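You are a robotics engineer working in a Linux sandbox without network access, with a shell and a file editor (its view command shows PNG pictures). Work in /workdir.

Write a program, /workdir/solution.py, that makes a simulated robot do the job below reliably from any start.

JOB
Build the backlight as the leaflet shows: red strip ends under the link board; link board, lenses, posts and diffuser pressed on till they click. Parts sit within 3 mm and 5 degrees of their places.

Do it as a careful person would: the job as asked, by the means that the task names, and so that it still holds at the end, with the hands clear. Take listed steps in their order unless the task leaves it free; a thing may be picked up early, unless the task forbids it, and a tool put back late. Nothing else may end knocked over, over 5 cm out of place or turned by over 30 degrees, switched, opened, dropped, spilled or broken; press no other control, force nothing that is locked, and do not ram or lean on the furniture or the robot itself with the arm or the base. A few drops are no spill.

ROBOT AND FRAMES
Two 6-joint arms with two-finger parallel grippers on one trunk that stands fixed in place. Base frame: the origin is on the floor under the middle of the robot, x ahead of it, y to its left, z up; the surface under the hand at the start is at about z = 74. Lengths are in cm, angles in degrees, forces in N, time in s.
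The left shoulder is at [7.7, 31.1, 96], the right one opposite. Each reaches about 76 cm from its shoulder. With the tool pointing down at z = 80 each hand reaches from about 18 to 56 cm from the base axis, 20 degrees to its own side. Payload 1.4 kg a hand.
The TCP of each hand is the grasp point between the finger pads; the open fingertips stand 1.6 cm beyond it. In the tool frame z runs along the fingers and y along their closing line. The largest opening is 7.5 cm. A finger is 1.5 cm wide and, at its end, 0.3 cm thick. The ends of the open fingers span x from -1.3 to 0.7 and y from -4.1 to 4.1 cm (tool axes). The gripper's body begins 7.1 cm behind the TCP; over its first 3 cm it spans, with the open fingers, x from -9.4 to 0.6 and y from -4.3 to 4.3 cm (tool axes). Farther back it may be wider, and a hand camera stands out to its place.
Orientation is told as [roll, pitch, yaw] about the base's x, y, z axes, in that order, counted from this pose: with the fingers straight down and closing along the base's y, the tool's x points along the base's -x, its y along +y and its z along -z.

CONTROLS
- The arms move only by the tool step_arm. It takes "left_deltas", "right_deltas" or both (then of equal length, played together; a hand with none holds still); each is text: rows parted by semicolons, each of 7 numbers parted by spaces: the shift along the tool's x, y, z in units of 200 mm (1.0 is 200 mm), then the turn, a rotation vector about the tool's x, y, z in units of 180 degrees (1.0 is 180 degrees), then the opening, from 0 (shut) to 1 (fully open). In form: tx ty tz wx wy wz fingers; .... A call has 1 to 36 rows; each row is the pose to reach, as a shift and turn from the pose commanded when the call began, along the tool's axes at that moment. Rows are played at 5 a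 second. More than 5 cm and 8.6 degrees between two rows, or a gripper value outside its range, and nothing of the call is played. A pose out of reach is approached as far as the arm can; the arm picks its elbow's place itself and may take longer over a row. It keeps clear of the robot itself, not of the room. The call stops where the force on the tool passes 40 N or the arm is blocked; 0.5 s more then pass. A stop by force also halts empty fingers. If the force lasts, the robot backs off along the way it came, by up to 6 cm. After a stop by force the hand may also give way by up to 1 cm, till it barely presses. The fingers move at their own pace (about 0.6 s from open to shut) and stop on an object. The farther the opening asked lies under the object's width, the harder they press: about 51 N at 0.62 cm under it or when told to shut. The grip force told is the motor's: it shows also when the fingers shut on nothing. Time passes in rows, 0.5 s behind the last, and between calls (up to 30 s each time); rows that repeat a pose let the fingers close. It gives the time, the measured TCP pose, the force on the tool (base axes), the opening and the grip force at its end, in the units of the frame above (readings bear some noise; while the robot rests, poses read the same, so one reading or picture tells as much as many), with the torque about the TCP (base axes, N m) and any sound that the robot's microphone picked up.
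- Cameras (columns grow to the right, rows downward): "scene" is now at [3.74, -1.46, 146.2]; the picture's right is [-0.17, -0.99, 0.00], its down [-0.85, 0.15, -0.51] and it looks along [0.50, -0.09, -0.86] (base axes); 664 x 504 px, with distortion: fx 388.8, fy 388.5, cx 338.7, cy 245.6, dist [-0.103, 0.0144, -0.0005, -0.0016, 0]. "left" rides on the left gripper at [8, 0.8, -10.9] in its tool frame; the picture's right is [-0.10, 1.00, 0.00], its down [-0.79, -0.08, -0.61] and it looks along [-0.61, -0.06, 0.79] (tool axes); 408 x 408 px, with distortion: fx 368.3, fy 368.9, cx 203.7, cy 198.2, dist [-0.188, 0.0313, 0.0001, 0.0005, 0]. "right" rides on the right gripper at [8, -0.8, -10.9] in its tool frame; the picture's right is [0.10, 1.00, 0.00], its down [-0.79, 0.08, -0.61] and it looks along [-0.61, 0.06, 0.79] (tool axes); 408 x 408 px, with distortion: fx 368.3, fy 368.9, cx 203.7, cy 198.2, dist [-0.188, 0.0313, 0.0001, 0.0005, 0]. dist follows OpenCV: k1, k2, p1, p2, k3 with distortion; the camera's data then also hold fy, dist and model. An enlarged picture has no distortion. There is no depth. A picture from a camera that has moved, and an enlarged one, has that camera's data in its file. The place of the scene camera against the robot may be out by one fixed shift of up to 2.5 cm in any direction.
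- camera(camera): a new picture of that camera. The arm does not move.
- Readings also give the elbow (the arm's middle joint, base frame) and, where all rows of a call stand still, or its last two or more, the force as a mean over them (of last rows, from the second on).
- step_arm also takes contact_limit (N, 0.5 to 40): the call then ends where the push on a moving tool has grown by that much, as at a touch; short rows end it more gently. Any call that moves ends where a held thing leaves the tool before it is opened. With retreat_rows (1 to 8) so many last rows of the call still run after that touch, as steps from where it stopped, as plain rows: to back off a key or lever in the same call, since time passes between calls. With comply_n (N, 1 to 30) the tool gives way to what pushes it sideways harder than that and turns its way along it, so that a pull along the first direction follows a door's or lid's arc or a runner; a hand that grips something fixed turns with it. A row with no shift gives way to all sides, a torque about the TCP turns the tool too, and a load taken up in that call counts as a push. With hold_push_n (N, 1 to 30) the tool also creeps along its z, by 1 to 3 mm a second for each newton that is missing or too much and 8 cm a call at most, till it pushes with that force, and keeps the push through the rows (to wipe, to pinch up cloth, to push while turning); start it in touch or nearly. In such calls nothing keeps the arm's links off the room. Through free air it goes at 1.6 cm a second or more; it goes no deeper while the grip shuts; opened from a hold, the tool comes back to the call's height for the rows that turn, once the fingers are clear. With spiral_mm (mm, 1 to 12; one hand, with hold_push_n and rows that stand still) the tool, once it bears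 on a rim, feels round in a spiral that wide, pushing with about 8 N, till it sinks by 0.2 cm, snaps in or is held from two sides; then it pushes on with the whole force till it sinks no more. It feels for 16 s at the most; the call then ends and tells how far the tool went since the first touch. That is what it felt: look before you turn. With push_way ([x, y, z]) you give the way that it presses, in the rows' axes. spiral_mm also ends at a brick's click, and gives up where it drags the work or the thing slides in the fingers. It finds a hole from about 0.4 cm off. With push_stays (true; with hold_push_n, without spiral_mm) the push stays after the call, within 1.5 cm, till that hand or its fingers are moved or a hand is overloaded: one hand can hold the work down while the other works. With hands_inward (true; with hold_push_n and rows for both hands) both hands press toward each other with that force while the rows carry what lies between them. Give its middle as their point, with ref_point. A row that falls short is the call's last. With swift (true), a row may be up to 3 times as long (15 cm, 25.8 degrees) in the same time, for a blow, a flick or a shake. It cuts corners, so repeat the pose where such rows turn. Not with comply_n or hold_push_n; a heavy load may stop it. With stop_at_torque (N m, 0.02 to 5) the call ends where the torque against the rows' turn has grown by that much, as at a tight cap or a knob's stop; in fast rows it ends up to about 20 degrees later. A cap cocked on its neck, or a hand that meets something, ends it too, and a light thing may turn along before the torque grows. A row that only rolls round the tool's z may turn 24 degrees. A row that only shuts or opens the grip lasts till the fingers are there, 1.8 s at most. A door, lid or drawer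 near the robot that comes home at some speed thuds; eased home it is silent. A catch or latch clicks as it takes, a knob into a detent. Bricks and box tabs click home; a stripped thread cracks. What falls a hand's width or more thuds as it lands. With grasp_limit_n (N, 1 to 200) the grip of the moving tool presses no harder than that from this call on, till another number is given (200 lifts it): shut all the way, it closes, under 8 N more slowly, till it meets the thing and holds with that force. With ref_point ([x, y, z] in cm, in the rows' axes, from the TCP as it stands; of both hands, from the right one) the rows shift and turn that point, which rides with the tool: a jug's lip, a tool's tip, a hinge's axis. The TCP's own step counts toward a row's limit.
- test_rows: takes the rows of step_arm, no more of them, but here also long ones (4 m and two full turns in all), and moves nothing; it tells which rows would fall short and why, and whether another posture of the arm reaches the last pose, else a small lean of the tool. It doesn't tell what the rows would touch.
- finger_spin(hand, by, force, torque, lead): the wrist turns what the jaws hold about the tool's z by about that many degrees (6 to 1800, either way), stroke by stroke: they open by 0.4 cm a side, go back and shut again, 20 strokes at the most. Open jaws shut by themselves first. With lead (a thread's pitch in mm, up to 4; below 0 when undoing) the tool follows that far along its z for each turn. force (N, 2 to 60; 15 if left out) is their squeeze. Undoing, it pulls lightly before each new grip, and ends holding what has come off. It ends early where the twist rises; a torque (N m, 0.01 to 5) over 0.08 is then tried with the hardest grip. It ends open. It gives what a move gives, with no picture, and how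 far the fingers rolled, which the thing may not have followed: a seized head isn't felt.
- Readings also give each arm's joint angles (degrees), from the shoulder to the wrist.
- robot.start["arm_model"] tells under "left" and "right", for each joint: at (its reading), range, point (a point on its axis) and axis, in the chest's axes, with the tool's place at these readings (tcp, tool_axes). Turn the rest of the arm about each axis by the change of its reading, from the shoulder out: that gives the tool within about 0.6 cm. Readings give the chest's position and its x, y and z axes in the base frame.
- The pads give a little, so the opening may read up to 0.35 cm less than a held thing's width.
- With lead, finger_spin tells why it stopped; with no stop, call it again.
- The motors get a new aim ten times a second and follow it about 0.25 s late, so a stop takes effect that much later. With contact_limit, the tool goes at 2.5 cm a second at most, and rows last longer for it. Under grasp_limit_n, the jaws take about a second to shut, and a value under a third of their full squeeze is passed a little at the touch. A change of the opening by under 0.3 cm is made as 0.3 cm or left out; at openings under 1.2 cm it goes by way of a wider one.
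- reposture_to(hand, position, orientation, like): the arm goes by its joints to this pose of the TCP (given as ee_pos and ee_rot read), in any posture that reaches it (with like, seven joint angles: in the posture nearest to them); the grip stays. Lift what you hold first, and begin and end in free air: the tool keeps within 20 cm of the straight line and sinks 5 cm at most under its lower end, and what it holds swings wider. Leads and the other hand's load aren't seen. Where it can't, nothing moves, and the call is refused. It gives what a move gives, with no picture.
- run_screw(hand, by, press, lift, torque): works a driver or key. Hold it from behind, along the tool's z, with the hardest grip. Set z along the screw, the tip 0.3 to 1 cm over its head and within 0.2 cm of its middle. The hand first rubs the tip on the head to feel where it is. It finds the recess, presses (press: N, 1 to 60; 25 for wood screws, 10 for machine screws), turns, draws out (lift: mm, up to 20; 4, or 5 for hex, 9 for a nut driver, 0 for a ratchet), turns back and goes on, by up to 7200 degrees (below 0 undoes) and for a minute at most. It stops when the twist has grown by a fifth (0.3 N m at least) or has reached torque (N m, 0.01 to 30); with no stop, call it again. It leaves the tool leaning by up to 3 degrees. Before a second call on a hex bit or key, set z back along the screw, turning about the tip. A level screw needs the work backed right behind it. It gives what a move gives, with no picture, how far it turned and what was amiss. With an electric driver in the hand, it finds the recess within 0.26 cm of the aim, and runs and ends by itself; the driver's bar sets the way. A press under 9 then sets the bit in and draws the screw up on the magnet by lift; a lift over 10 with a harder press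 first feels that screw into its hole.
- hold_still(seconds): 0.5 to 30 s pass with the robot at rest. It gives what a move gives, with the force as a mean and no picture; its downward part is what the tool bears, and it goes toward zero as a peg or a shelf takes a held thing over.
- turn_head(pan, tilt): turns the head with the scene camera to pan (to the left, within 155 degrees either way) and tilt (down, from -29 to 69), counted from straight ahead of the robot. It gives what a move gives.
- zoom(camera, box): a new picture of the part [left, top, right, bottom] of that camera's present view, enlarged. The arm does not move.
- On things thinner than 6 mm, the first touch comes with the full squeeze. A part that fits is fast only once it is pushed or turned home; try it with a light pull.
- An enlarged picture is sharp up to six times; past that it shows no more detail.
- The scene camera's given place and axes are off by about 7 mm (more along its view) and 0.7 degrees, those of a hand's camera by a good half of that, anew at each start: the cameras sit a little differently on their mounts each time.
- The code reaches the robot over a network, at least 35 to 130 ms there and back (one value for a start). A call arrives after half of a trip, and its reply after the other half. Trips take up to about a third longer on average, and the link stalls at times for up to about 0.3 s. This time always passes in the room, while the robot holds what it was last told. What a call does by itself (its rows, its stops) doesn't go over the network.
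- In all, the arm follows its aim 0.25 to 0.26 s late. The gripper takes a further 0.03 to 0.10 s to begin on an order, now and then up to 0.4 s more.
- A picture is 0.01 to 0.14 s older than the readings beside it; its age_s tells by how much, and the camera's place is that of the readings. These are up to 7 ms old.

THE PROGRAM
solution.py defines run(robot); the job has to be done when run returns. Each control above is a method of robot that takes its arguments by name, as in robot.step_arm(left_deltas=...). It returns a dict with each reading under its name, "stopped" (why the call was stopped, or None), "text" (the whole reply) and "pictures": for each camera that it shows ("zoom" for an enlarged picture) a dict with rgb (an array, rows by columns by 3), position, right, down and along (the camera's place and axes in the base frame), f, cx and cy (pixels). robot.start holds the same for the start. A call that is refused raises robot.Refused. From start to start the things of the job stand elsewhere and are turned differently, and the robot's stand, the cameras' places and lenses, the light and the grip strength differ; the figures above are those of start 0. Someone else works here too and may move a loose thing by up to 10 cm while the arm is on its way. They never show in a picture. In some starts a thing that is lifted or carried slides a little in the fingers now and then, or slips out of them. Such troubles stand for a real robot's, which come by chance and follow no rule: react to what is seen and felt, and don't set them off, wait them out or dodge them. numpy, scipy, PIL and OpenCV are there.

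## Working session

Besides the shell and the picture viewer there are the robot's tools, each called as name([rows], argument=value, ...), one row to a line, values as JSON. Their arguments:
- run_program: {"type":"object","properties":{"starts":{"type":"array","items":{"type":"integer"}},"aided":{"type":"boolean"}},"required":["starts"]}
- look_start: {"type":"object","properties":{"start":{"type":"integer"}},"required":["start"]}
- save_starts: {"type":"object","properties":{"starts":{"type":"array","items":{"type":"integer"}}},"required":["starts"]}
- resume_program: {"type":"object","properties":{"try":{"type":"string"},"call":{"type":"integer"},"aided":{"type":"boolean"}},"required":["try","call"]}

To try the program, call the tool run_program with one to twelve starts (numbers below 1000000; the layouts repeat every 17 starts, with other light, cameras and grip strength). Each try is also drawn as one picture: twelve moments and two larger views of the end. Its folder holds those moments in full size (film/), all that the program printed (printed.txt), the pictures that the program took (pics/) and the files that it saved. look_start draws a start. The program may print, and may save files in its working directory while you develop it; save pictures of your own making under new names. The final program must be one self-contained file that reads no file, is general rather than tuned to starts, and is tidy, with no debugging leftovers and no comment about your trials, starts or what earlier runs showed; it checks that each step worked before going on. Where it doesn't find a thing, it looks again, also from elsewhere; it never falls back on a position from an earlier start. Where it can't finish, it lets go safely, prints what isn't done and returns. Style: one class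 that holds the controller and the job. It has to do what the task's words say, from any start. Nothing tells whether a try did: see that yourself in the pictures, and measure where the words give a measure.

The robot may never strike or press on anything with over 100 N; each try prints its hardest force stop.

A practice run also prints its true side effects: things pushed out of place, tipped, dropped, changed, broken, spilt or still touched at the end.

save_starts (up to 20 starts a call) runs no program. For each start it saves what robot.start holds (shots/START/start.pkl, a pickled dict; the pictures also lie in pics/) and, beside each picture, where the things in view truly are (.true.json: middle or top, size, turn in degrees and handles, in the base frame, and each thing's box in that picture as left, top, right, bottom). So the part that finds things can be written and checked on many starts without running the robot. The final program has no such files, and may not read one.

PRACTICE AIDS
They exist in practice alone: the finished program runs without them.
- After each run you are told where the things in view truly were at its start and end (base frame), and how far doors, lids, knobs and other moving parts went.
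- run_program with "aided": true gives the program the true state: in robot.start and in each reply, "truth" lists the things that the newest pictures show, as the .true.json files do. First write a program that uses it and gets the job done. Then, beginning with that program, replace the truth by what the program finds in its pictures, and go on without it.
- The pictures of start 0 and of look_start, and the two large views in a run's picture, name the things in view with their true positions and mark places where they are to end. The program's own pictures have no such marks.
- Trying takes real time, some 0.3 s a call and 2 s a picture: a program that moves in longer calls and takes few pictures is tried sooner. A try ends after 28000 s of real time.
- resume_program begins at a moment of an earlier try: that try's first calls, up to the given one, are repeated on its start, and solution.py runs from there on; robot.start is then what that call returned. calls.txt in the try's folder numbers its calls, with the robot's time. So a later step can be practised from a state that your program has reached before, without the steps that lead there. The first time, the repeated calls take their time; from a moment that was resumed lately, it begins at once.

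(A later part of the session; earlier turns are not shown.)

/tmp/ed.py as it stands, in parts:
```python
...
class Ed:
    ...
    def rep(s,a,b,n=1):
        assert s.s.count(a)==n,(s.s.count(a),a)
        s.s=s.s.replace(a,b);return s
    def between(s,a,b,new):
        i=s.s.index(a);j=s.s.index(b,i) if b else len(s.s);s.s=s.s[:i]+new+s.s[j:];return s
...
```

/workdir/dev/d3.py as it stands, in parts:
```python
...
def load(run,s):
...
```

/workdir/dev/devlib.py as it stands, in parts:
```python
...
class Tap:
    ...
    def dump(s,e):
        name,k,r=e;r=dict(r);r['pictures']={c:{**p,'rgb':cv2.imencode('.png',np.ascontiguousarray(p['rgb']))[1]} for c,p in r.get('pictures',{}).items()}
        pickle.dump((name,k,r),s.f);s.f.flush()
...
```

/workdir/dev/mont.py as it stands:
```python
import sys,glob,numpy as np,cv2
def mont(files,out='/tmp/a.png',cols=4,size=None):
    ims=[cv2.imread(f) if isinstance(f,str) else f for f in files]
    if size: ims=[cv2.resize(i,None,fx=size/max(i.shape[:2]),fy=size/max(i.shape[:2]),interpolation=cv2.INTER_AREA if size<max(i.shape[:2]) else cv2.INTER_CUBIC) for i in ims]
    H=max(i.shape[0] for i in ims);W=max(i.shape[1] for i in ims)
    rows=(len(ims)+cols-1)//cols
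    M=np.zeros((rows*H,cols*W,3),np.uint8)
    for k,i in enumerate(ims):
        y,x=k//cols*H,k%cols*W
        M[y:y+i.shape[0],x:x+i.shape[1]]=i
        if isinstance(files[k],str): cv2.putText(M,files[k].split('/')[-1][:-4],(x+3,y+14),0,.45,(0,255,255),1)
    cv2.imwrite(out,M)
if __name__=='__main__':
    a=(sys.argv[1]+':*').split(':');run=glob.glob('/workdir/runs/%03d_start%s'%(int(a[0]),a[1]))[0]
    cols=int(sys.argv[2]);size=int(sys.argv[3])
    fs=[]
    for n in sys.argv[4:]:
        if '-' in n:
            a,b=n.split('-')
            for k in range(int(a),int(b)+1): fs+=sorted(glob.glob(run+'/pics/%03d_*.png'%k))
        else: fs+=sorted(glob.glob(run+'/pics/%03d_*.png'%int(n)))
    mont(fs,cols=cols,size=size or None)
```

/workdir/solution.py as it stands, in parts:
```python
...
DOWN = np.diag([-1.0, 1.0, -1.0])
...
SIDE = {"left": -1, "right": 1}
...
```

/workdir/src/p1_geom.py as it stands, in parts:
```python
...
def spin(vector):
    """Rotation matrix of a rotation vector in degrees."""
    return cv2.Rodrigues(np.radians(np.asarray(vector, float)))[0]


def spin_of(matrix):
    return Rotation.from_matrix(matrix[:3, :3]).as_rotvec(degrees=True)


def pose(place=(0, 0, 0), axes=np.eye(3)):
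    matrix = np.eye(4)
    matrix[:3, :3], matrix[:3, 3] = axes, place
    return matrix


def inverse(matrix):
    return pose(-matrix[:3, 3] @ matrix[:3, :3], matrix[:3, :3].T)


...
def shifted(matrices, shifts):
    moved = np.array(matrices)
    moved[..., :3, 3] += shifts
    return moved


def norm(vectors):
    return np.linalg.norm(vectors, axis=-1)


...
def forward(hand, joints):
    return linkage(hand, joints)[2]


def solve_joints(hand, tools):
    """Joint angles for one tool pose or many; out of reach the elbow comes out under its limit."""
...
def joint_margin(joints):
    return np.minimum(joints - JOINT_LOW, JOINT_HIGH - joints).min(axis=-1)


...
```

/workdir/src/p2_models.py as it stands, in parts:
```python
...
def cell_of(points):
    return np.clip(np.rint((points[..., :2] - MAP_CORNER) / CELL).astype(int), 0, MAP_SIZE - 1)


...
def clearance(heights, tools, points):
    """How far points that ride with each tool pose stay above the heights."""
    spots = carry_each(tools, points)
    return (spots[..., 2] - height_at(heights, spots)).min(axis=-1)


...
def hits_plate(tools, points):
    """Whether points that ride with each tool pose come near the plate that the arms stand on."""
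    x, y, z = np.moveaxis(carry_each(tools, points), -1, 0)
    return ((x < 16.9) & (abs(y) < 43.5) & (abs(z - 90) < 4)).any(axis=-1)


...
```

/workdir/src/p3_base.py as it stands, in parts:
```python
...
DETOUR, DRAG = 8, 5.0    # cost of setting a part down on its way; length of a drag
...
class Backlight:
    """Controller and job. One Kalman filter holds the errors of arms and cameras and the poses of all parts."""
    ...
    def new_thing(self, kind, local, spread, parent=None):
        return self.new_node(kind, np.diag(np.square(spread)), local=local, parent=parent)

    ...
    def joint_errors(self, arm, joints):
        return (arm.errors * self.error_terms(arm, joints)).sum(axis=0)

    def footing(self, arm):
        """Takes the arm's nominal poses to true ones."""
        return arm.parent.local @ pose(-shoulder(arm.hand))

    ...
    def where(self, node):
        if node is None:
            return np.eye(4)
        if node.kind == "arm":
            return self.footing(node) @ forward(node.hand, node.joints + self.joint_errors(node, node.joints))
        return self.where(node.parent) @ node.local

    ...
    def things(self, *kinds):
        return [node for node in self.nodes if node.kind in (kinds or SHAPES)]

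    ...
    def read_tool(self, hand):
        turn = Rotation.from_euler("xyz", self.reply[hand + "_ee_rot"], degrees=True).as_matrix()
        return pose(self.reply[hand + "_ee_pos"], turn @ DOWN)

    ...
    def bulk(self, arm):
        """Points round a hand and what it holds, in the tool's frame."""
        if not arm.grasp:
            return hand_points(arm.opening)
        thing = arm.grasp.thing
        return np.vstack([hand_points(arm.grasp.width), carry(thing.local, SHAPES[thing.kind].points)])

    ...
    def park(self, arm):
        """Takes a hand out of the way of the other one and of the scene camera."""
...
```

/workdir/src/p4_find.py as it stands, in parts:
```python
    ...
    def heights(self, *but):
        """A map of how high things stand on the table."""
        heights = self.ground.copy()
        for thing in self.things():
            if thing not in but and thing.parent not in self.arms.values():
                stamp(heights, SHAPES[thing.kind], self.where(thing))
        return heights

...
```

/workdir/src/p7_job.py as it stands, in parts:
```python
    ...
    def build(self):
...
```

```bash
cd /workdir && cat src/p6_handle.py src/p7_job.py; cat dev/devlib.py dev/devhead.py dev/mk.sh dev/off.py dev/d3.py dev/pv.py dev/cond.sh
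```

```text
    # ------------------------------------------------------------ handling

    def lift(self, arm, height=APPROACH):
        self.glide(arm, shifted(self.where(arm), height * Z))

    def come_over(self, arm, thing, hold):
        """Travels to a point over a loose part and makes sure that the part still lies there."""
        before = self.where(thing)
        self.go(arm, shifted(before @ hold, APPROACH * Z))
        picture = self.snap(arm)
        if thing in self.take_in(picture) or self.observe(picture, thing, ASTRAY, least=0.75) is not False:
            return
        self.forget(thing)
        self.rummage(arm, picture, before[:3, 3])
        self.up_to_date &= self.missing(thing.kind) <= 0
        raise RuntimeError(f"the {thing.kind} does not lie as it did")

    def pick(self, grasp):
        arm, thing = grasp.arm, grasp.thing

        def goal(height=0.0):
            return shifted(self.where(thing) @ grasp.hold, height * Z)

        arm.opening = grasp.opening
        self.come_over(arm, thing, grasp.hold)
        if (clearance(self.heights(thing), goal(), hand_points(grasp.opening, grasp.width)) < -0.3
                or joint_margin(self.true_joints(arm, goal())) < 0.3):
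            raise RuntimeError(f"the {thing.kind} needs another grasp")
        self.setbacks.append(goal())
        for height in (1.5, 0.6):
            self.glide(arm, goal(height))
            self.take_in(self.snap(arm, goal()[:3, 3]))
        for _ in range(2):
            self.glide(arm, goal(), 0.5, free=False)
            if (abs(twist_to(goal(), self.where(arm))[:3]) < (0.25, 0.25, 0.08)).all():
                break
        self.log("at grasp", twist_to(goal(), self.where(arm)))
        if grasp.thin:
            self.push(arm, 3)
        offset = twist_to(inverse(self.where(arm)) @ goal(), np.eye(4))
        self.up_to_date, was_up_to_date = False, self.up_to_date
        width = self.grip(arm, 0)
        self.log("width", width, offset)
        if not -0.36 < width - grasp.width < 0.15:
            raise RuntimeError(f"the fingers missed the {thing.kind}")
        # The pads centre the part and turn it square; in their own plane it stays as it lay.
        held = nudged(np.eye(4), offset * (1, 0, 1, 0, 1, 0)) @ inverse(grasp.hold)
        self.reattach(thing, arm, self.where(arm) @ held, [0.1, 0.05, 0.1, 1.5, 1.5, 1])
        arm.grasp, self.up_to_date = grasp, was_up_to_date
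        self.lift(arm)
        self.check_hold(arm, self.snap(arm, None if SHAPES[thing.kind].radius > 6 else self.where(arm)[:3, 3]))
        self.setbacks.pop()

    def check_hold(self, arm, picture):
        """Sees how the held part sits in the fingers, for it may have slid."""
        grasp = arm.grasp
        if self.reply[arm.hand + "_width"] < grasp.width - 0.5:
            raise RuntimeError(f"the {grasp.thing.kind} has left the fingers")
        fits = [self.compare(picture, grasp.thing, doubt) for doubt in (CREPT, SLID)]
        fits = [fit for fit in fits if fit and fit.count >= 24 and fit.share > 0.5]
        if fits:
            self.absorb(max(fits, key=lambda fit: fit.share - 0.06 * (fit is not fits[0])))
        self.log("hold", [(round(fit.share, 2), fit.count, round(fit.surprise)) for fit in fits],
                 twist_to(grasp.thing.local @ grasp.hold, np.eye(4)))
        grasp.hold = inverse(grasp.thing.local)
        return bool(fits)

    def let_go(self, arm, gap):
        self.grip(arm, self.reply[arm.hand + "_width"] + gap)
        arm.grasp = None

    def put_down(self, arm, plan):
        """Sets the held part down on the way to its seat."""
        thing, carried = arm.grasp.thing, plan.tool @ arm.grasp.thing.local

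        def goal(height):
            return shifted(carried @ inverse(thing.local), height * Z)

        self.go(arm, goal(APPROACH))
        picture = self.snap(arm)
        self.check_hold(arm, picture)
        self.take_in(picture, thing)
        if angle(goal(0)[:3, 2], plan.tool[:3, 2]) > 5:
            raise RuntimeError(f"the {thing.kind} has turned in the fingers")
        self.glide(arm, goal(0.6))
        self.glide(arm, goal(0), 0.5, free=False)
        self.push(arm, 2.5, rows=2)
        self.push(arm, 0, rows=1)
        miss = twist_to(self.where(thing), carried)
        self.log("put", miss)
        self.let_go(arm, 0.9)
        self.reattach(thing, None, nudged(plan.rest, miss * (1, 1, 0, 0, 0, 1)), [0.2, 0.2, 0.03, 0.7, 0.7, 4])
        self.tie(thing, arm)
        self.lift(arm)
        self.come_over(arm, thing, inverse(self.where(thing)) @ shifted(self.where(arm), -APPROACH * Z))

    def drag(self, plan):
        """Slides a part with the closed fingertips, resting lightly on it or just behind it."""
        arm, thing = plan.arm, plan.thing
        arm.opening = 0.0
        self.come_over(arm, thing, plan.hold)
        self.glide(arm, shifted(self.where(thing) @ plan.hold, Z))
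        self.take_in(self.snap(arm, self.where(thing)[:3, 3]))
        start = self.where(thing) @ plan.hold
        self.setbacks.append(start)
        self.forget(thing)
        self.up_to_date = False
        self.glide(arm, start, 0.5, free=False)
        self.push(arm, 2)
        load = self.loaded(arm, 2)
        path = [self.motor_joints(arm, shifted(start, length * plan.way)) + load for length in np.linspace(1, DRAG + 1, 6)]
        self.play(arm, self.rows_along(arm, path, 0.15))
        self.lift(arm)

    def press(self, arm):
        """Presses down, harder and harder, till something clicks. Tells whether it did."""
        before = self.clicks
        for force in (8, 14, 21, 27, 32):
            self.push(arm, force)
            self.log("push", force, self.reply[arm.hand + "_ft_force"], self.clicks - before)
            if self.clicks > before or norm(self.reply[arm.hand + "_ft_force"]) > 34:
                break
        self.push(arm, 0.5, rows=2)
        return self.clicks > before

    def look_at_seat(self, arm, near):
        """Sees the held part and the pan in one picture, and makes sure that the pan has not been moved."""
        thing = arm.grasp.thing
        point = carry(self.where(arm), 1.5 * Z) if near and SHAPES[thing.kind].radius < 6 else None
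        picture = self.snap(arm, point, 110)
        self.check_hold(arm, picture)
        fits = [self.compare(picture, node) for node in self.things() if self.pan in (node, node.parent)]
        fits = [fit for fit in fits if fit and fit.count >= 24]
        self.log("seat", [(fit.node.kind, round(fit.share, 2), fit.count, round(fit.surprise)) for fit in fits])
        if not near and fits and sum(fit.share * fit.count for fit in fits) < 0.5 * sum(fit.count for fit in fits):
            self.up_to_date = False
            raise RuntimeError("the pan is not where it was")
        for fit in fits:
            self.observe(picture, fit.node, least=0.52)
        if thing.kind == "diffuser":
            self.observe(self.view_of_pan(), thing, least=0.55)

    def view_of_pan(self):
        """An enlarged picture of the pan from the scene camera."""
        lens = prepare(self.robot.start["pictures"]["scene"])
        pixel = project(lens, carry(inverse(self.where(self.head)), self.where(self.pan)[:3, 3] + 3 * Z))
        box_ = [*(pixel - (125, 95)).astype(int).tolist(), *(pixel + (125, 95)).astype(int).tolist()]
        picture = prepare(self.call("zoom", camera="scene", box=box_)["pictures"]["zoom"])
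        picture.camera, picture.turned = self.head, np.eye(4)
        return picture

    def line_up(self, arm, place):
        """Brings the held part right over its place, by looking and trimming."""
        thing = arm.grasp.thing
        lever = 0 if thing.kind in ROUND else np.radians(0.7 * SHAPES[thing.kind].radius)
        for attempt in range(6):
            self.look_at_seat(arm, near=True)
            miss = twist_to(place(), self.where(thing))
            self.log("miss", miss)
            if abs(miss[2]) > 0.3 or norm(miss[:2]) > 0.5 or norm(miss[3:5]) > (1 if lever > 0.1 else 3):
                self.glide(arm, place() @ inverse(thing.local))
            elif norm(miss[:2]) + lever * abs(miss[5]) > 0.06 + 0.015 * attempt:
                self.trim(arm, self.where(thing)[:3, 3], miss[:3], miss[5] * (lever > 0))
            else:
                return

    def install(self, arm, seat, turn):
        """Takes the held part to its seat, presses it home and lets go."""
        thing = arm.grasp.thing
        hover = 1.3 if seat.kind == "diffuser" else 0.75

        def place(height=hover):
            return shifted(self.where(self.pan) @ seat.local @ turn, height * Z)

        self.go(arm, place(APPROACH) @ inverse(thing.local))
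        self.look_at_seat(arm, near=False)
        tool = place(0) @ inverse(thing.local)
        if (clearance(self.heights(), tool, hand_points(arm.grasp.width)) < -0.3
                or joint_margin(self.true_joints(arm, tool)) < 0.3):
            raise RuntimeError(f"the {thing.kind} has turned in the fingers")
        self.setbacks.append(tool)
        self.glide(arm, place(hover + 0.9) @ inverse(thing.local))
        self.look_at_seat(arm, near=True)
        self.glide(arm, place() @ inverse(thing.local))
        self.line_up(arm, place)
        before = self.clicks
        self.glide(arm, shifted(self.where(arm), (twist_to(place(0), self.where(thing))[2] - 0.1) * Z), 0.4, free=False)
        self.log("down", twist_to(self.where(thing), place(0)))
        if seat.kind in ("strip", "diffuser"):
            self.push(arm, 5)
            self.log("pushed", twist_to(self.where(thing), place(0)))
            self.push(arm, 0.5, rows=2)
        elif self.clicks == before and not self.press(arm):
            raise RuntimeError(f"the {thing.kind} did not click")
        self.let_go(arm, 0.6)
        self.reattach(thing, self.pan, place(0), 0.02)
        self.loosen(self.pan, (0.03, 0.03, 0, 0, 0, 0.1))
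        seat.thing = thing
        self.setbacks.pop()
        self.lift(arm)
        if seat.kind == "strip":
            self.check_seat(seat, self.snap(arm))

    def check_seat(self, seat, picture):
        """Measures how a part that does not click lies; one that is not down on its place counts as loose again."""
        thing = seat.thing
        home = thing.local
        self.take_in(picture, thing)
        seen = self.observe(picture, thing, (0.2, 0.2, 0.2, 2, 1, 1), least=0.55)
        ends = SHAPES[thing.kind].corners
        apart = norm(carry(thing.local, ends) - carry(home, ends)).max()
        self.log("check", seen, apart, twist_to(thing.local, home))
        if seen is False or apart > (0.3 if seat.kind == "strip" else 0.6):
            seat.thing, self.up_to_date = None, bool(seen) and self.up_to_date
            self.reattach(thing, None, self.where(thing), [0.1, 0.1, 0.1, 1, 1, 1])
            raise RuntimeError(f"the {thing.kind} is not down on its place")
        self.reattach(thing, self.pan, self.where(self.pan) @ home, [0.04, 0.04, 0.03, 0.3, 0.1, 0.2])

    def press_on(self, spot):
        """Presses with closed fingertips on a spot, given in the pan's frame. Tells whether something clicked."""
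        point, options = carry(self.where(self.pan), spot), []
        for arm, lean, roll in itertools.product(self.arms.values(), range(-10, 31, 5), range(-90, 91, 30)):
            axes = spin(heading(point - shoulder(arm.hand)) * Z) @ spin(-lean * Y) @ spin(roll * Z) @ DOWN
            tool = pose(point - FINGER_TIP * axes[:, 2], axes)
            options.append(Record(cost=self.visit_costs(arm, tool[None])[0] + abs(lean) / 10, arm=arm, tool=tool))
        best = min(options, key=lambda option: option.cost)
        if not np.isfinite(best.cost):
            return False
        best.arm.opening = 0.0
        self.go(best.arm, shifted(best.tool, 2 * Z))
        self.grip(best.arm, 0, rows=2)
        self.glide(best.arm, best.tool, 0.4, free=False)
        clicked = self.press(best.arm)
        self.lift(best.arm, 3)
        return clicked

    # ------------------------------------------------------------ the job

    def get_bearings(self):
        """Finds the things, and learns how arms and cameras truly stand."""
        self.call("turn_head", pan=0, tilt=58)
        self.survey()
        for _ in range(3):
            seen = [self.calibrate(arm) for arm in self.arms.values()]
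            if not self.survey() and all(seen):
                return
            for arm in self.arms.values():
                self.loosen(arm, JOINT_ERROR_SPREAD.ravel())
                self.loosen(arm.parent, BASE_SPREAD)

    def recover(self):
        """After a mishap: frees the hands from the work, and notes a part that has been lost."""
        for arm in self.arms.values():
            width = self.reply[arm.hand + "_width"]
            if arm.grasp and width < arm.grasp.width - 0.5:
                self.forget(arm.grasp.thing)
                arm.grasp, self.up_to_date = None, False
            if not arm.grasp and arm.opening < width + 0.3:
                self.grip(arm, width + 0.8)
            low = carry(self.where(arm), self.bulk(arm))[:, 2].min()
            if low < TABLE + 4.2:
                self.lift(arm, TABLE + 4.8 - low)

    def advance(self, seat):
        """Does the next thing that brings a part nearer to a seat."""
        if not self.up_to_date:
            self.survey()
        arm = self.holder()
        if arm:
            grasp = arm.grasp
            grasp.heights = self.heights()
            cost, turn = self.seat_plan(grasp, seat)
            plan = self.best_rest(grasp, seat) if cost > DETOUR else None
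            self.log("holding", cost, plan and (plan.cost, plan.total, plan.flips, plan.rest[:3, 3]))
            if plan and plan.total + DETOUR / 2 < cost:
                return self.put_down(arm, plan)
            if not np.isfinite(cost):
                raise RuntimeError(f"there is no place for the {seat.kind}")
            return self.install(arm, seat, turn)
        if not self.loose(seat.kind):
            self.survey()
            self.search(seat.kind)
        grasp = self.best_grasp([grasp for thing in self.loose(seat.kind) for grasp in self.picks(thing, self.where(thing))], seat)
        if grasp:
            self.log("pick", seat.kind, grasp.arm.hand, self.where(grasp.thing)[:3, 3], grasp.effort, grasp.total, grasp.width,
                     grasp.hold[:3, 3], angle((self.where(grasp.thing) @ grasp.hold)[:3, 2], -Z), grasp.thin)
            return self.pick(grasp)
        plans = [plan for thing in self.loose(seat.kind) for plan in self.drag_plans(thing)]
        if not plans:
            self.up_to_date = False
            raise RuntimeError(f"no {seat.kind} can be reached")
        return self.drag(min(plans, key=lambda plan: plan.cost))

    def fill(self, seat):
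        self.setbacks, mishaps = [], 0
        for _ in range(30):
            try:
                self.advance(seat)
            except RuntimeError as mishap:
                self.note(mishap)
                mishaps += 1
                self.recover()
            if seat.thing:
                return
            if mishaps > 9:
                break
        raise RuntimeError(f"gave up on the {seat.kind}")

    def close_cover(self):
        seat = self.seats[-1]
        self.park(self.arms["right"])
        self.park(self.arms["left"])
        self.check_seat(seat, self.view_of_pan())
        for spot in COVER_SPOTS:
            if self.press_on(spot):
                return
        raise RuntimeError("the diffuser did not click")

    def build(self):
        try:
            self.get_bearings()
            for seat in self.seats:
                self.fill(seat)
            self.close_cover()
            self.note("done")
        except RuntimeError as trouble:
            self.note(trouble)
        for arm in self.arms.values():
            self.park(arm)


def run(robot):
    Backlight(robot).build()

import pickle,time,traceback,zlib
np.set_printoptions(precision=2,suppress=True,linewidth=200)
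NAMES={'backlight pan':'pan','light strip':'strip','frosted lens':'lens','support post':'post','link board':'board','framed diffuser':'diffuser'}
class Tap:
    def __init__(s,robot):
        s._r=robot;s.start=robot.start;s.Refused=robot.Refused;s.n=0;s.f=open('log.pk','wb');s.truth=[];s.dump(('start',{},robot.start))
    def dump(s,e):
        name,k,r=e;r=dict(r);r['pictures']={c:{**p,'rgb':cv2.imencode('.png',np.ascontiguousarray(p['rgb']))[1]} for c,p in r.get('pictures',{}).items()}
        pickle.dump((name,k,r),s.f);s.f.flush()
    def __getattr__(s,name):
        def call(**k):
            r=getattr(s._r,name)(**k);s.n+=1;s.dump((name,k,r))
            if r.get('pictures'):
                T=r.get('truth',[]);s.truth=T['things'] if isinstance(T,dict) else T
            return r
        return call
LOG=open('dev.txt','w',buffering=1) if not os.environ.get('OFFLINE') else None
def say(*a): print(*a,file=LOG)
def true_pose(t):
    k=NAMES[t['name']];return pose(t['centre'],spin((t['yaw']+(180 if k=='post' and t['tilt']>45 else 0))*Z)@spin((90 if t['tilt']>60 else 0)*Y))@pose((0,0,-t['size'][2]/2))
def zoom_at(d,arm,point,half):
    pic=d.snap(arm);u=project(pic,carry(inverse(d.where(arm.camera)),point));u=np.clip(u,half,407-half)
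    d.robot.zoom(camera=arm.hand,box=[int(u[0]-half),int(u[1]-half),int(u[0]+half),int(u[1]+half)])
def view_pose(d,arm,T,lean,side,turn,dist):
    R=spin(heading(T-shoulder(arm.hand))*Z)@spin(-lean*Y)@spin(side*X)@spin(turn*Z)@DOWN
    return pose(T-dist*R@SIGHT-R@arm.mount[:3,3],R)
def look(d,pic,tag=''):
    o=[]
    for n in sorted(d.things(),key=lambda n:-norm(SHAPES[n.kind].corners).max()):
        f=d.compare(pic,n)
        if f and f.count>=24:
            ok=f.share>=.62 and f.surprise<=30
            if ok: d.absorb(f)
            if not ok or f.surprise>8 or d.is_held(n) or n.kind=='pan': o.append('%s%s %.2f/%d s%.0f %s%s'%('*'*d.is_held(n),n.kind,f.share,f.count,f.surprise,f.twist,'' if ok else ' NO'))
    say('  look',tag,d.robot.n,'; '.join(o))
def truth_init(d,r):
    for h,a in d.arms.items(): d.travel(a,PARKED[h],95)
    r.turn_head(pan=0,tilt=58);r.camera(camera='scene');T=[t for t in r.truth if t['name'] in NAMES]
    for t in T:
        if t['tilt'] in(0,90): d.new_thing(NAMES[t['name']],true_pose(t),[.04,.04,.03,.1,.1,.4])
    d.pan=d.things('pan')[0]
def calib(d,h):
    a=d.arms[h];c=d.where(d.pan)[:3,3];d.make_room(a)
    for i,(P,side,turn,dist) in enumerate([(c,0,-60,24),(c,10,60,26),(c,-12,0,22)]):
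        for lean in (0,10,20,30,40):
            W=view_pose(d,a,P,lean,side,turn,dist+max(0,lean-10)*.4)
            if joint_margin(solve_joints(h,W))>6 and W[0,3]>27 and W[2,3]>81: break
        else: continue
        a.opening=[7.5,2,4.5][i];d.travel(a,W,84);pic=d.snap(a)
        say('fingers',[d.observe(pic,a,body=b,where=d.fingers(a)[j][1]) for j,b in enumerate(FINGERS.values())]);look(d,pic)
def twist_between(a,b): return np.r_[a[:3,3]-b[:3,3],spin_of(a@inverse(b))]
def state(d,a,tag): r=d.reply;say(' ',tag,d.robot.n,'t%.0f'%r['time_s'],'F',r[a.hand+'_ft_force'],'w',r[a.hand+'_width'],r[a.hand+'_gripper_force'],'lag',a.aim-a.joints,{k:v for k,v in r.items() if 'sound' in k or 'hear' in k},r['stopped'] or '')
import os
os.environ.setdefault('OPENBLAS_NUM_THREADS','1')
#!/bin/bash
cd /workdir; cat dev/devhead.py src/p[0-9]*.py dev/devlib.py "${@/#/dev/}" > solution.py; python3 -m py_compile solution.py
import os,glob,sys
os.environ['OFFLINE']='1';os.environ['OPENBLAS_NUM_THREADS']='1'
_f='/tmp/all_%d.py'%os.getuid();_s=''.join(open(f).read() for f in sorted(glob.glob('/workdir/src/p[0-9]*.py'))+['/workdir/dev/devlib.py']);open(_f,'w').write(_s);exec(compile(_s,_f,'exec'))
from mont import mont
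def rundir(n,s): return glob.glob('/workdir/runs/%03d_start%s'%(n,s))[0]
def readlog(n,s,pics=True):
    f=open(rundir(n,s)+'/log.pk','rb');out=[]
    while True:
        try: name,k,r=pickle.load(f)
        except EOFError: return out
        if pics:
            for p in r['pictures'].values(): p['rgb']=cv2.imdecode(p['rgb'],1)
        out.append((name,k,r))
def truth(r):
    T=r.get('truth',[]);return T['things'] if isinstance(T,dict) else T
def rtool(r,h): return pose(r[h+'_ee_pos'],Rotation.from_euler('xyz',r[h+'_ee_rot'],degrees=True).as_matrix()@DOWN)
def draw(pic,fits,k=2):
    im=cv2.resize(np.clip(pic.rgb,0,255).astype(np.uint8)[...,::-1],None,fx=k,fy=k,interpolation=cv2.INTER_CUBIC)
    for f in fits:
        if f is None: continue
        for (u,v),g in zip(f.line.pixels,f.found):
            cv2.circle(im,(int((u+.5)*k*16-8),int((v+.5)*k*16-8)),12,(0,255,0) if g>.5 else (0,0,255),-1,cv2.LINE_AA,4)
    return im
from off import *
class Replay:
    """feeds stored tiles to survey()"""
    Refused=KeyError
    def __init__(s,start,tiles): s.start=start;s.tiles=list(tiles);s.k=0
    def zoom(s,**k): s.k+=1;return {'pictures':{'zoom':s.tiles[(s.k-1)%len(s.tiles)]}}
def load(run,s):
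    if run==8:
        L=pickle.load(open(rundir(8,s)+'/log.pkl','rb'));L=[('start',{},L[0])]+L[1];i=[k for k,e in enumerate(L) if e[0]=='camera'][0];Z_=L[i+1:i+6]
    else:
        L=readlog(run,s);i=[k for k,e in enumerate(L) if e[0]=='zoom' and e[1].get('camera')=='scene'][0]-1;Z_=L[i+1:i+7]
    T={}
    for e in L[i:i+7]:
        for t in truth(e[2]): T[(t['name'],tuple(t['centre']))]=t
    last=[e[2] for e in L[:i+1] if 'left_ee_pos' in e[2]][-1]
    st=L[0][2] if L[0][0]=='start' else pickle.load(open('/workdir/shots/%d/start.pkl'%(s%17),'rb'))
    d=Backlight(Replay(st,[e[2]['pictures']['zoom'] for e in Z_]));d.reply=last;d.park=lambda a:None
    for h,a in d.arms.items(): a.joints=solve_joints(h,d.read_tool(h))
    return d,list(T.values())
def check(d,T):
    T=[t for t in T if t['name'] in NAMES];pan=[t for t in T if 'pan' in t['name']][0]
    M=true_pose(pan)@inverse(d.where(d.pan));used=set();o=[]
    for n in d.things(*NAMES.values()):
        W=M@d.where(n);c=SHAPES[n.kind].corners;mid=carry(W,(c.min(0)+c.max(0))/2)
        k=int(np.argmin([norm(mid-t['centre'])+9*(NAMES[t['name']]!=n.kind) for t in T]));t=T[k];e=mid-t['centre'];tilt=angle(W[:3,2],Z);used.add(k)
        ax=angle(W[:3,2],true_pose(t)[:3,2]) if t['tilt'] in(0,90) and n.kind!='board' else abs(tilt-t['tilt'])
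        if n.kind=='pan': continue
        if norm(e)>.6 or ax>5 or abs(e[2])>.15: o.append('%s %s err %s tilt %.0f/%d ax %.0f'%(n.kind,t['centre'],e,tilt,t['tilt'],ax))
    o+=['MISSING %s %s'%(t['name'],t['centre']) for k,t in enumerate(T) if k not in used]
    print('   ',{k:d.missing(k) for k in COUNT if d.missing(k)},'\n     '.join(o))
def fmt(x):
    if isinstance(x,(float,np.floating)): return '%.2f'%x
    if isinstance(x,(tuple,list)): return '('+' '.join(fmt(y) for y in x)+')'
    if isinstance(x,np.ndarray): return '['+' '.join('%.2f'%y for y in x.ravel())+']'
    return str(x)
if __name__=='__main__':
  for a in sys.argv[2:]:
    run_,ss=a.split(':')
    for s in map(int,ss.split(',')):
        d,T=load(int(run_),s)
        if sys.argv[1]=='v': d.log=lambda *a:print('     ',*map(fmt,a))
        t0=time.time();d.survey();print(s,'%.1fs'%(time.time()-t0));check(d,T)
from off import *
def pics(run,s,ns):
    L=readlog(run,s,False);return [cv2.imdecode(list(L[n][2]['pictures'].values())[-1]['rgb'],1)[...,::-1] for n in ns]
if __name__=='__main__':
    ims=[]
    for a in sys.argv[3:]:
        r,s,n=a.split(':');ims+=pics(int(r),s,[int(x) for x in n.split(',')])
    mont([np.ascontiguousarray(i) for i in ims],cols=int(sys.argv[1]),size=int(sys.argv[2]))
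#!/bin/bash
# condensed dev log
grep -v -E '^(left_|right_|right joints|left joints|chest|head pan|time_s)' "$1" | sed -E 's/ +/ /g; s/\{\}//' | cut -c1-${2:-200}
```

```bash
cd /workdir/dev && (python3 d3.py q 9:0,3,5,9,10,13,15 > /tmp/r1.txt 2>&1 &) ; python3 d3.py q 8:1,7,8,12,16 2>&1 | cut -c1-150; sleep 25; cat /tmp/r1.txt | cut -c1-150; cat c2.py | head -40; ls ../shots/0/pics; python3 -c "
import json;d=json.load(open('/workdir/shots/8/pics/000_scene.true.json'));T=d['things'] if isinstance(d,dict) else d
for t in T: print({k:v for k,v in t.items() if k not in ('box',)})" | cut -c1-220 | head -30
```

```text
1 10.4s
    {} strip [26.1, 5.5, 75.0] err [-0.11 -0.06  0.17] tilt 5/3 ax 2
7 9.8s
    {} strip [25.3, 31.0, 74.9] err [ 0.01 -0.05  0.11] tilt 43/48 ax 5
8 8.0s
    {} 
12 9.7s
    {} post [54.9, 43.6, 75.2] err [0.38 0.04 0.04] tilt 92/90 ax 93
     post [53.1, 27.2, 75.2] err [0.24 0.07 0.05] tilt 90/90 ax 90
     post [56.5, 24.4, 75.2] err [ 0.19 -0.03  0.04] tilt 91/90 ax 90
16 10.1s
    {'strip': 1} 
0 10.3s
    {} lens [57.1, 23.9, 75.0] err [-0.28 -0.03  0.2 ] tilt 35/37 ax 2
3 9.6s
    {} 
5 9.1s
    {} post [36.1, 6.5, 74.6] err [-0.14  0.03  0.05] tilt 90/90 ax 89
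9 8.9s
    {} lens [32.3, -9.8, 74.5] err [-0.15  0.05  0.44] tilt 86/0 ax 86
     lens [27.0, 13.6, 74.5] err [-0.07 -0.    0.36] tilt 96/0 ax 96
10 8.0s
    {} lens [41.7, 3.0, 74.5] err [ 0.09 -0.03  0.38] tilt 92/0 ax 92
13 9.1s
    {} 
15 8.7s
    {} 
from off import *
import json
class R: pass
for s in range(17):
    T={}
    for f in glob.glob('/workdir/shots/%d/pics/*.true.json'%s):
        for t in json.load(open(f))['things']:
            if t['name'] in NAMES: T[(t['name'],tuple(t['centre']))]=t
    r=R();r.start=pickle.load(open('/workdir/shots/%d/start.pkl'%s,'rb'));d=Backlight(r)
    for t in T.values():
        P=true_pose(t);P[2,3]+=max(0,74-carry(P,SHAPES[NAMES[t['name']]].corners)[:,2].min());d.new_thing(NAMES[t['name']],P,[.1]*6)
    d.pan=d.things('pan')[0];S=seats();o=[];t0=time.time()
    for n in d.things('strip','board','lens','post','diffuser'):
        seat=[x for x in S if x.kind==n.kind][len(o)%(1 if n.kind in('board','diffuser') else 2)]
        x=''
        for h,a in d.arms.items():
            p=d.picks(a,n,d.heights(n));g=d.plan_direct(a,n,seat) if p else None
            x+=' %s%s%s'%(h[0].upper(),'%.0f'%p[0].cost if p else '-','/%.0f'%g.total if g else '')
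        o.append(n.kind[0]+x)
    print(s,'%.1fs'%(time.time()-t0),' | '.join(sorted(o)))
000_left.json
000_left.png
000_left.true.json
000_right.json
000_right.png
000_right.true.json
000_scene.json
000_scene.png
000_scene.true.json
{'name': 'backlight pan', 'centre': [46.5, -20.1, 75.6], 'size': [27.0, 17.0, 3.2], 'yaw': 5.0, 'tilt': 0, 'foot_top_z': [74.0, 77.2]}
{'name': 'light strip', 'centre': [29.3, 15.8, 75.4], 'size': [23.0, 1.8, 0.7], 'yaw': -91.0, 'tilt': 3, 'foot_top_z': [74.4, 76.3]}
{'name': 'light strip', 'centre': [23.8, 16.3, 74.9], 'size': [23.0, 1.8, 0.7], 'yaw': -94.0, 'tilt': 43, 'foot_top_z': [74.0, 75.8]}
{'name': 'link board', 'centre': [51.0, 6.8, 75.1], 'size': [1.6, 10.2, 1.1], 'yaw': 18.0, 'tilt': 0, 'foot_top_z': [74.6, 75.7]}
{'name': 'frosted lens', 'centre': [41.3, 19.7, 74.9], 'size': [1.8, 1.8, 1.1], 'yaw': 10.0, 'tilt': 32, 'foot_top_z': [73.9, 75.9]}
{'name': 'frosted lens', 'centre': [49.0, 18.2, 75.1], 'size': [1.8, 1.8, 1.1], 'yaw': 86.0, 'tilt': 0, 'foot_top_z': [74.6, 75.7]}
{'name': 'frosted lens', 'centre': [23.2, -16.4, 74.5], 'size': [1.8, 1.8, 1.1], 'yaw': -60.0, 'tilt': 0, 'foot_top_z': [74.0, 75.1]}
{'name': 'frosted lens', 'centre': [49.4, 29.9, 74.5], 'size': [1.8, 1.8, 1.1], 'yaw': -95.0, 'tilt': 0, 'foot_top_z': [74.0, 75.1]}
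{'name': 'frosted lens', 'centre': [55.2, 18.1, 75.1], 'size': [1.8, 1.8, 1.1], 'yaw': -116.0, 'tilt': 0, 'foot_top_z': [74.6, 75.7]}
{'name': 'frosted lens', 'centre': [35.4, 29.6, 74.5], 'size': [1.8, 1.8, 1.1], 'yaw': -122.0, 'tilt': 0, 'foot_top_z': [74.0, 75.1]}
{'name': 'frosted lens', 'centre': [37.7, 12.8, 74.5], 'size': [1.8, 1.8, 1.1], 'yaw': -11.0, 'tilt': 0, 'foot_top_z': [74.0, 75.1]}
{'name': 'frosted lens', 'centre': [42.1, 34.5, 74.5], 'size': [1.8, 1.8, 1.1], 'yaw': 80.0, 'tilt': 0, 'foot_top_z': [74.0, 75.1]}
{'name': 'support post', 'centre': [57.4, 6.3, 74.7], 'size': [1.3, 1.3, 2.7], 'yaw': 45.0, 'tilt': 86, 'foot_top_z': [74.0, 75.4]}
{'name': 'support post', 'centre': [62.9, 15.0, 74.6], 'size': [1.3, 1.3, 2.7], 'yaw': 33.0, 'tilt': 90, 'foot_top_z': [74.0, 75.3]}
{'name': 'support post', 'centre': [68.1, 24.4, 74.6], 'size': [1.3, 1.3, 2.7], 'yaw': -31.0, 'tilt': 90, 'foot_top_z': [74.0, 75.3]}
{'name': 'framed diffuser', 'centre': [53.1, -54.3, 75.0], 'size': [27.8, 17.8, 2.0], 'yaw': -110.0, 'tilt': 0, 'foot_top_z': [74.0, 76.0]}
```

```bash
cd /workdir/dev && python3 d3.py v 9:9,10 2>&1 | grep -E "blot|guess (lens|post)" | sed -E 's/ +/ /g' | awk '/blot/{printf "\n%s", $0; next}{printf " | %s %s,%s t%.0f %s", substr($2,1,1), $3,$4,$6,$7}' | cut -c1-330
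```

```text
 blot 0.87 3.27 | l [54.73,23.15 t31 1.00
 blot 0.84 2.92 | l [45.56,20.39 t0 0.97
 blot 0.83 2.82 | l [49.32,0.57 t0 0.96
 blot 0.83 2.80 | l [66.01,-13.60 t0 0.90
 blot 0.82 2.74 | l [66.47,7.17 t0 0.92
 blot 0.82 2.68 | l [55.44,-7.23 t0 0.88 | l [55.44,-6.70 t90 0.64 | l [54.94,-7.68 t90 0.62 | p [56.36,-7.72 t90 0.34 | p [54.39,-6.71 t90 0.40 | p [55.04,-7.17 t0 0.34
 blot 0.81 2.62 | l [33.52,-9.86 t0 0.81 | l [32.90,-9.52 t90 0.71 | l [33.84,-10.11 t90 0.82 | p [34.06,-8.91 t90 0.43 | p [32.89,-10.78 t90 0.44 | p [33.28,-9.78 t0 0.59
 blot 0.80 3.38 | p [75.00,18.10 t90 0.99
 blot 0.80 2.53 | l [28.14,13.61 t0 0.73 | l [27.48,13.47 t90 0.77 | l [28.57,13.62 t90 0.76 | p [27.96,14.69 t90 0.40 | p [28.26,12.50 t90 0.51 | p [27.96,13.51 t0 0.53
 blot 0.78 2.96 | p [45.78,-1.59 t116 0.55 | p [45.81,-1.69 t122 0.51 | p [45.92,-1.60 t113 0.63 | p [45.09,-3.56 t82 0.86 | p [45.08,-3.55 t79 0.86 | p [45.13,-3.56 t85 0.95
 blot 0.75 2.59 | p [61.33,-16.70 t90 0.31 | p [59.34,-15.74 t90 0.82 | p [59.97,-16.11 t0 0.66 | l [60.41,-16.24 t0 0.70 | l [60.38,-15.67 t90 0.71 | l [59.90,-16.66 t90 0.70
 blot 0.85 3.02 | l [57.71,32.41 t0 1.00
 blot 0.85 2.95 | l [45.52,23.75 t0 0.93
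 blot 0.84 2.92 | l [46.74,39.65 t0 0.95
 blot 0.83 2.85 | l [62.53,0.39 t0 0.94
 blot 0.83 2.80 | l [47.55,9.01 t0 0.93
 blot 0.83 2.76 | l [75.95,14.88 t0 0.97
 blot 0.83 2.75 | l [28.78,36.63 t0 0.90
 blot 0.82 2.72 | l [41.06,2.79 t0 0.86 | l [40.33,2.77 t90 0.91
 blot 0.78 3.04 | p [49.36,-5.07 t90 0.99
 blot 0.78 3.10 | p [72.63,27.25 t90 0.34 | p [70.89,25.87 t90 0.91
 blot 0.77 2.82 | p [27.29,19.47 t90 0.34 | p [28.05,17.39 t90 0.95
```

```bash
cd /workdir/dev && cat ed.py && python3 - <<'E'
from ed import Ed
with Ed('p4') as e:
    e.rep('''            self.log("guess", guess[0]''','''            merit -= 0.14 * (guess[0] == "lens" and guess[1][2, 2] < 0.5)    # a lens seldom lies on its side
            self.log("guess", guess[0]''')
E
cat > mock.py <<'E'
from off import *
from d3 import load,fmt
import copy
class Mock:
    Refused=KeyError
    def __init__(s,d,start):
        s.start=start;s.d=d;s.r=dict(d.reply);s.cmd={h:d.read_tool(h) for h in SIDE};s.t=0;s.calls=0;s.pics=0;s.warn=[]
    def out(s,**k):
        r=dict(s.r,time_s=s.t,stopped=None,heard=None,**k);return r
    def step_arm(s,**k):
        (key,txt),=k.items();h=key[:-7];rows=np.array([[float(x) for x in r.split()] for r in txt.split(';')]);prev=s.cmd[h];a=s.d.arms[h]
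        assert len(rows)<=36
        for r in rows:
            T=s.cmd[h]@pose(r[:3]*20,spin(r[3:6]*180));st=inverse(prev)@T
            if norm(st[:3,3])>5 or norm(spin_of(st))>8.6: raise KeyError('row too long %s %s'%(norm(st[:3,3]),norm(spin_of(st))))
            j=solve_joints(h,T)
            if joint_margin(j)<0: s.warn.append('limit %s %s'%(h,j))
            W=s.d.footing(a)@forward(h,j+s.d.joint_errors(a,j))
            if hits_plate(shifted(W,.4*X)[None],s.d.bulk(a))[0]: s.warn.append('plate %s %s'%(h,W[:3,3]))
            if clearance(s.d.ground+(s.d.ground<75)*-5,W,s.d.bulk(a))<0: s.warn.append('tall %s %s'%(h,W[:3,3]))
            prev=T
        s.cmd[h]=T;s.t+=len(rows)/5+.7;s.calls+=1
        j=solve_joints(h,T)
        if not s.d.pushing: s.r[h+'_ee_pos']=T[:3,3];s.r[h+'_ee_rot']=Rotation.from_matrix(T[:3,:3]@DOWN).as_euler('xyz',degrees=True)
        w=rows[-1,6]*7.5;s.r[h+'_width']=max(w,s.d.between.get(h,0)-.1)
        r=s.out()
        if s.d.pushing>10: r['heard']='snap'
        return r
    def turn_head(s,**k): return s.out()
class Sim(Backlight):
    pushing=0;between={}
    def survey(s): 
        for a in s.arms.values(): s.park(a)
        s.up_to_date=True;s.robot.pics+=6;return False
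    def snap(s,*a): s.robot.pics+=1
    def take_in(s,p,*b): return s.things()
    def observe(s,*a,**k): return True
    def compare(s,*a,**k): return None
    def view_of_pan(s): return None
    def rummage(s,*a): pass
    def push(s,a,f,rows=3):
        s.pushing=f+1e-3;Backlight.push(s,a,f,rows);s.pushing=0
    def pick(s,g): s.between={g.arm.hand:g.width};s.story.append('%s%s%.0f%s'%(g.thing.kind[0],g.arm.hand[0].upper(),g.effort,'t'*g.thin));Backlight.pick(s,g)
    def let_go(s,a,g): Backlight.let_go(s,a,g);s.between={}
    def put_down(s,a,p): s.story.append('v%d'%p.flips);Backlight.put_down(s,a,p)
    def drag(s,p):
        W=s.where(p.thing);s.story.append('DRAG');Backlight.drag(s,p);s.new_thing(p.thing.kind,shifted(W,DRAG*p.way),[.1]*6)
    def note(s,t): s.story.append('<%s>'%t)
    def install(s,a,seat,turn): Backlight.install(s,a,seat,turn);s.story.append('|')
def loadc(run_,st):
    f='/tmp/surv_%d_%d.pk'%(run_,st)
    if not os.path.exists(f):
        d,T=load(run_,st);d.survey();del d.park;start=d.robot.start;d.robot=None;d.numbers=None;pickle.dump((d.__dict__,start),open(f,'wb'))
    D,start=pickle.load(open(f,'rb'));d=Sim.__new__(Sim);d.__dict__.update(D);d.numbers=itertools.count(1000);d.robot=Mock(d,start);d.story=[]
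    for a in d.arms.values(): a.trail*=0;a.aim=a.joints
    return d
if __name__=='__main__':
  for a in sys.argv[2:]:
    run_,ss=a.split(':')
    for s in map(int,ss.split(',')):
        d=loadc(int(run_),s)
        if sys.argv[1]=='v': d.log=lambda *a:print('     ',*map(fmt,a))
        t0=time.time();d.build();R=d.robot
        print(s,'cpu %.0f t %.0f calls %d pics %d'%(time.time()-t0,R.t,R.calls,R.pics),' '.join(d.story),len(R.warn),R.warn[:1],flush=True)
E
python3 mock.py q 9:0
```

```text
import sys
class Ed:
    def __init__(s,p): s.p='/workdir/src/'+[f for f in __import__('os').listdir('/workdir/src') if f.startswith(p)][0];s.s=open(s.p).read()
    def rep(s,a,b,n=1):
        assert s.s.count(a)==n,(s.s.count(a),a)
        s.s=s.s.replace(a,b);return s
    def between(s,a,b,new):
        i=s.s.index(a);j=s.s.index(b,i) if b else len(s.s);s.s=s.s[:i]+new+s.s[j:];return s
    def __enter__(s): return s
    def __exit__(s,t,*a):
        if t is None: open(s.p,'w').write(s.s)Traceback (most recent call last):
  File "/workdir/dev/mock.py", line 63, in <module>
    t0=time.time();d.build();R=d.robot
                   ~~~~~~~^^
  File "/tmp/all_1000.py", line 1840, in build
    self.fill(seat)
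    ~~~~~~~~~^^^^^^
  File "/tmp/all_1000.py", line 1815, in fill
    self.advance(seat)
    ~~~~~~~~~~~~^^^^^^
  File "/tmp/all_1000.py", line 1804, in advance
    return self.pick(grasp)
           ~~~~~~~~~^^^^^^^
  File "/workdir/dev/mock.py", line 43, in pick
    def pick(s,g): s.between={g.arm.hand:g.width};s.story.append('%s%s%.0f%s'%(g.thing.kind[0],g.arm.hand[0].upper(),g.effort,'t'*g.thin));Backlight.pick(s,g)
                                                                                                                              ~~~^~~~~~~
TypeError: can't multiply sequence by non-int of type 'numpy.bool'
```

```bash
cd /workdir/dev && sed -i "s/'t'\*g.thin/'t'*int(g.thin)/" mock.py && (python3 mock.py q 8:1,7,8,12,16 > /tmp/r1.txt 2>&1 &) ; python3 mock.py q 9:0,3,5,9,10,13,15 2>&1 | cut -c1-700; sleep 20; cut -c1-700 /tmp/r1.txt
```

```text
0 cpu 17 t 654 calls 308 pics 157 sL2 | sL4 | DRAG bL8 | lR0 | lL1 | lR3 | lR3 | lL1 | lL2 | lL4 | lL4 v0 lR0 | pL4 v0 pR0 | pL4 v0 pR0 | pR5 v0 pR0 | dR1 | <done> 75 ['tall left [32.51 -4.51 71.97]']
3 cpu 20 t 683 calls 326 pics 161 sR2 | sR13 | bR2 | lR2 | lR2 | lL3 | lR3 | lL1 | lL1 | lL1 | lL2 | pL0 v1 pR5 v0 pR0 | pL0 v1 pR5 v0 pR0 | pL1 v1 pR5 v0 pR0 | dR1 | <done> 49 ['tall right [42.7  -7.75 71.27]']
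5 cpu 9 t 98 calls 44 pics 80 sL1 | <no strip can be reached> <no strip can be reached> <no strip can be reached> <no strip can be reached> <no strip can be reached> <no strip can be reached> <no strip can be reached> <no strip can be reached> <no strip can be reached> <no strip can be reached> <gave up on the strip> 0 []
9 cpu 15 t 730 calls 350 pics 175 sR1 | sL1t v0 sR2t | bR1 | lR0 | lR1 | lR1 | lR1 | lL2 | lR3 | lR4 | lL4 v0 lR0 | pL5 v0 pR0 | pR2 v1 pR1 v0 pR0 | DRAG pL11 v1 pR3 v0 pR0 | dR1 | <done> 11 ['tall left [ 38.69 -13.43  70.84]']
10 cpu 20 t 766 calls 359 pics 183 sL2 | sL1 v0 sR2t | bL2 | lR0 | lR2 | lL2 | lR3 | lL2 | lL3 | lL0 v0 lR0 | DRAG lL5 v0 lR0 | pR3 v0 pR0 | pL3 v0 pR0 | DRAG pL5 v1 pR4 v0 pR0 | dR0 | <done> 57 ['tall left [ 27.39 -14.19  71.09]']
13 cpu 18 t 715 calls 339 pics 177 sR1 | sR1 | bR1 | lR0 | lR1 | lR2 | lL1 | lR2 | lL1 v0 lR0 | lL3 | lL3 | pL3 v0 pR0 | DRAG pR3 v1 pR2 v0 pR0 | DRAG pR9 v1 pR3 v0 pR0 | dR1 | <done> 38 ['tall left [37.04 -8.56 70.27]']
15 cpu 13 t 644 calls 313 pics 155 sR2 | sR1 | bL5 v0 bR0 | lR0 | lR0 | lR1 | lR2 | lR2 | lR3 | lR3 | lL2 | pL3 v0 pR0 | pL4 v0 pR0 | pL0 v1 pR4 v0 pR0 | dR4 | <done> 15 ['tall left [ 30.65 -19.25  70.75]']
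1 cpu 10 t 638 calls 301 pics 149 sL9 | sL12 | bR11 v0 bR1 | lL0 | lL0 | lL1 | lR2 | lL1 | lL1 | lL2 | lL2 | pL3 v0 pR0 | pL3 v0 pR1 | pL3 v0 pR1 | dR1 | <done> 55 ['tall left [45.53  0.95 70.76]']
7 cpu 2 t 100 calls 44 pics 80 sR4 | <no strip can be reached> <no strip can be reached> <no strip can be reached> <no strip can be reached> <no strip can be reached> <no strip can be reached> <no strip can be reached> <no strip can be reached> <no strip can be reached> <no strip can be reached> <gave up on the strip> 0 []
8 cpu 3 t 126 calls 59 pics 86 sL1 v0 sR2t | <no strip can be reached> <no strip can be reached> <no strip can be reached> <no strip can be reached> <no strip can be reached> <no strip can be reached> <no strip can be reached> <no strip can be reached> <no strip can be reached> <no strip can be reached> <gave up on the strip> 0 []
12 cpu 14 t 657 calls 309 pics 165 sL2 | sL4 | bL2 | lL1 | lL1 | lL1 | lL2 | lL2 | lL3 | DRAG lL4 | DRAG lL4 | pL4 v0 pL0 | pL3 v0 pR0 | pL1 v1 pR4 v0 pR0 | dR0 | <done> 61 ['tall left [40.54 14.22 72.  ]']
16 cpu 23 t 1895 calls 424 pics 460 sR3 | <no strip can be reached> <no strip can be reached> <no strip can be reached> <no strip can be reached> <no strip can be reached> <no strip can be reached> <no strip can be reached> <no strip can be reached> <no strip can be reached> <no strip can be reached> <gave up on the strip> 0 []
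```

```bash
cd /workdir/dev && sed -i "s/if clearance(s.d.ground+/if not s.d.pushing and clearance(s.d.ground+/" mock.py && cat > top.py <<'E'
from mock import *
def top(d,lo=(12,-70),hi=(80,55),k=2):
    H=d.heights();a,b=cell_of(np.array(lo,float)),cell_of(np.array(hi,float));H=H[a[0]:b[0],a[1]:b[1]]
    im=cv2.applyColorMap(np.uint8(np.clip((H-74)/3.3,0,1)**.6*255),cv2.COLORMAP_TURBO)[...,::-1].copy();im[(H<74.01)&~d.bare[a[0]:b[0],a[1]:b[1]]]=90
    return cv2.resize(np.ascontiguousarray(im[::-1,::-1]),None,fx=k,fy=k,interpolation=cv2.INTER_NEAREST)
if __name__=='__main__':
    ims=[]
    for a in sys.argv[1:]:
        r,s=map(int,a.split(':'));d=loadc(r,s);ims.append(top(d,k=1))
        for t in d.things('strip','board','rack'): W=d.where(t);print(s,t.kind,W[:3,3],'x',W[:3,0],'z',W[:3,2])
    n=len(ims);ims+=[ims[0]*0]*(n%2);cv2.imwrite('/tmp/a.png',np.vstack([np.hstack(ims[i:i+2]) for i in range(0,n,2)])[...,::-1])
E
python3 top.py 9:5 8:7 8:8 9:0
```

```text
5 rack [22.08 16.63 74.  ] x [-0.  1. -0.] z [0. 0. 1.]
5 strip [24.78 16.66 75.22] x [ 0.01 -1.   -0.  ] z [ 0. -0.  1.]
5 strip [19.38 16.63 75.21] x [ 0.01 -1.   -0.  ] z [ 0. -0.  1.]
5 board [50.74 14.9  74.49] x [ 0.18  0.98 -0.02] z [0.09 0.   1.  ]
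7 rack [28.58 24.28 74.  ] x [ 0.13  0.99 -0.  ] z [0. 0. 1.]
7 strip [31.26 23.97 75.21] x [-0.12 -0.99 -0.  ] z [-0.01 -0.    1.  ]
7 strip [24.75 30.5  74.75] x [-0.17  0.99 -0.  ] z [-0.67 -0.11  0.74]
7 board [44.91 26.53 74.63] x [0.92 0.4  0.01] z [-0.01 -0.    1.  ]
8 rack [31.88 10.9  74.  ] x [ 0.  1. -0.] z [-0.  0.  1.]
8 strip [31.19 15.73 74.99] x [-0.01 -1.   -0.05] z [ 0.01 -0.05  1.  ]
8 strip [25.92 16.18 74.53] x [-0.07 -1.   -0.  ] z [-0.68  0.04  0.73]
8 board [52.91  6.71 74.6 ] x [0.95 0.32 0.  ] z [-0. -0.  1.]
0 rack [36.96 12.19 74.  ] x [ 0.01  1.   -0.  ] z [-0.  0.  1.]
0 strip [34.25 12.24 75.22] x [-0.01 -1.   -0.  ] z [-0.01 -0.    1.  ]
0 strip [39.65 12.2  75.22] x [-0.01 -1.   -0.  ] z [-0.01 -0.    1.  ]
0 board [72.87 15.98 74.  ] x [0.81 0.59 0.  ] z [-0.  0.  1.]
```

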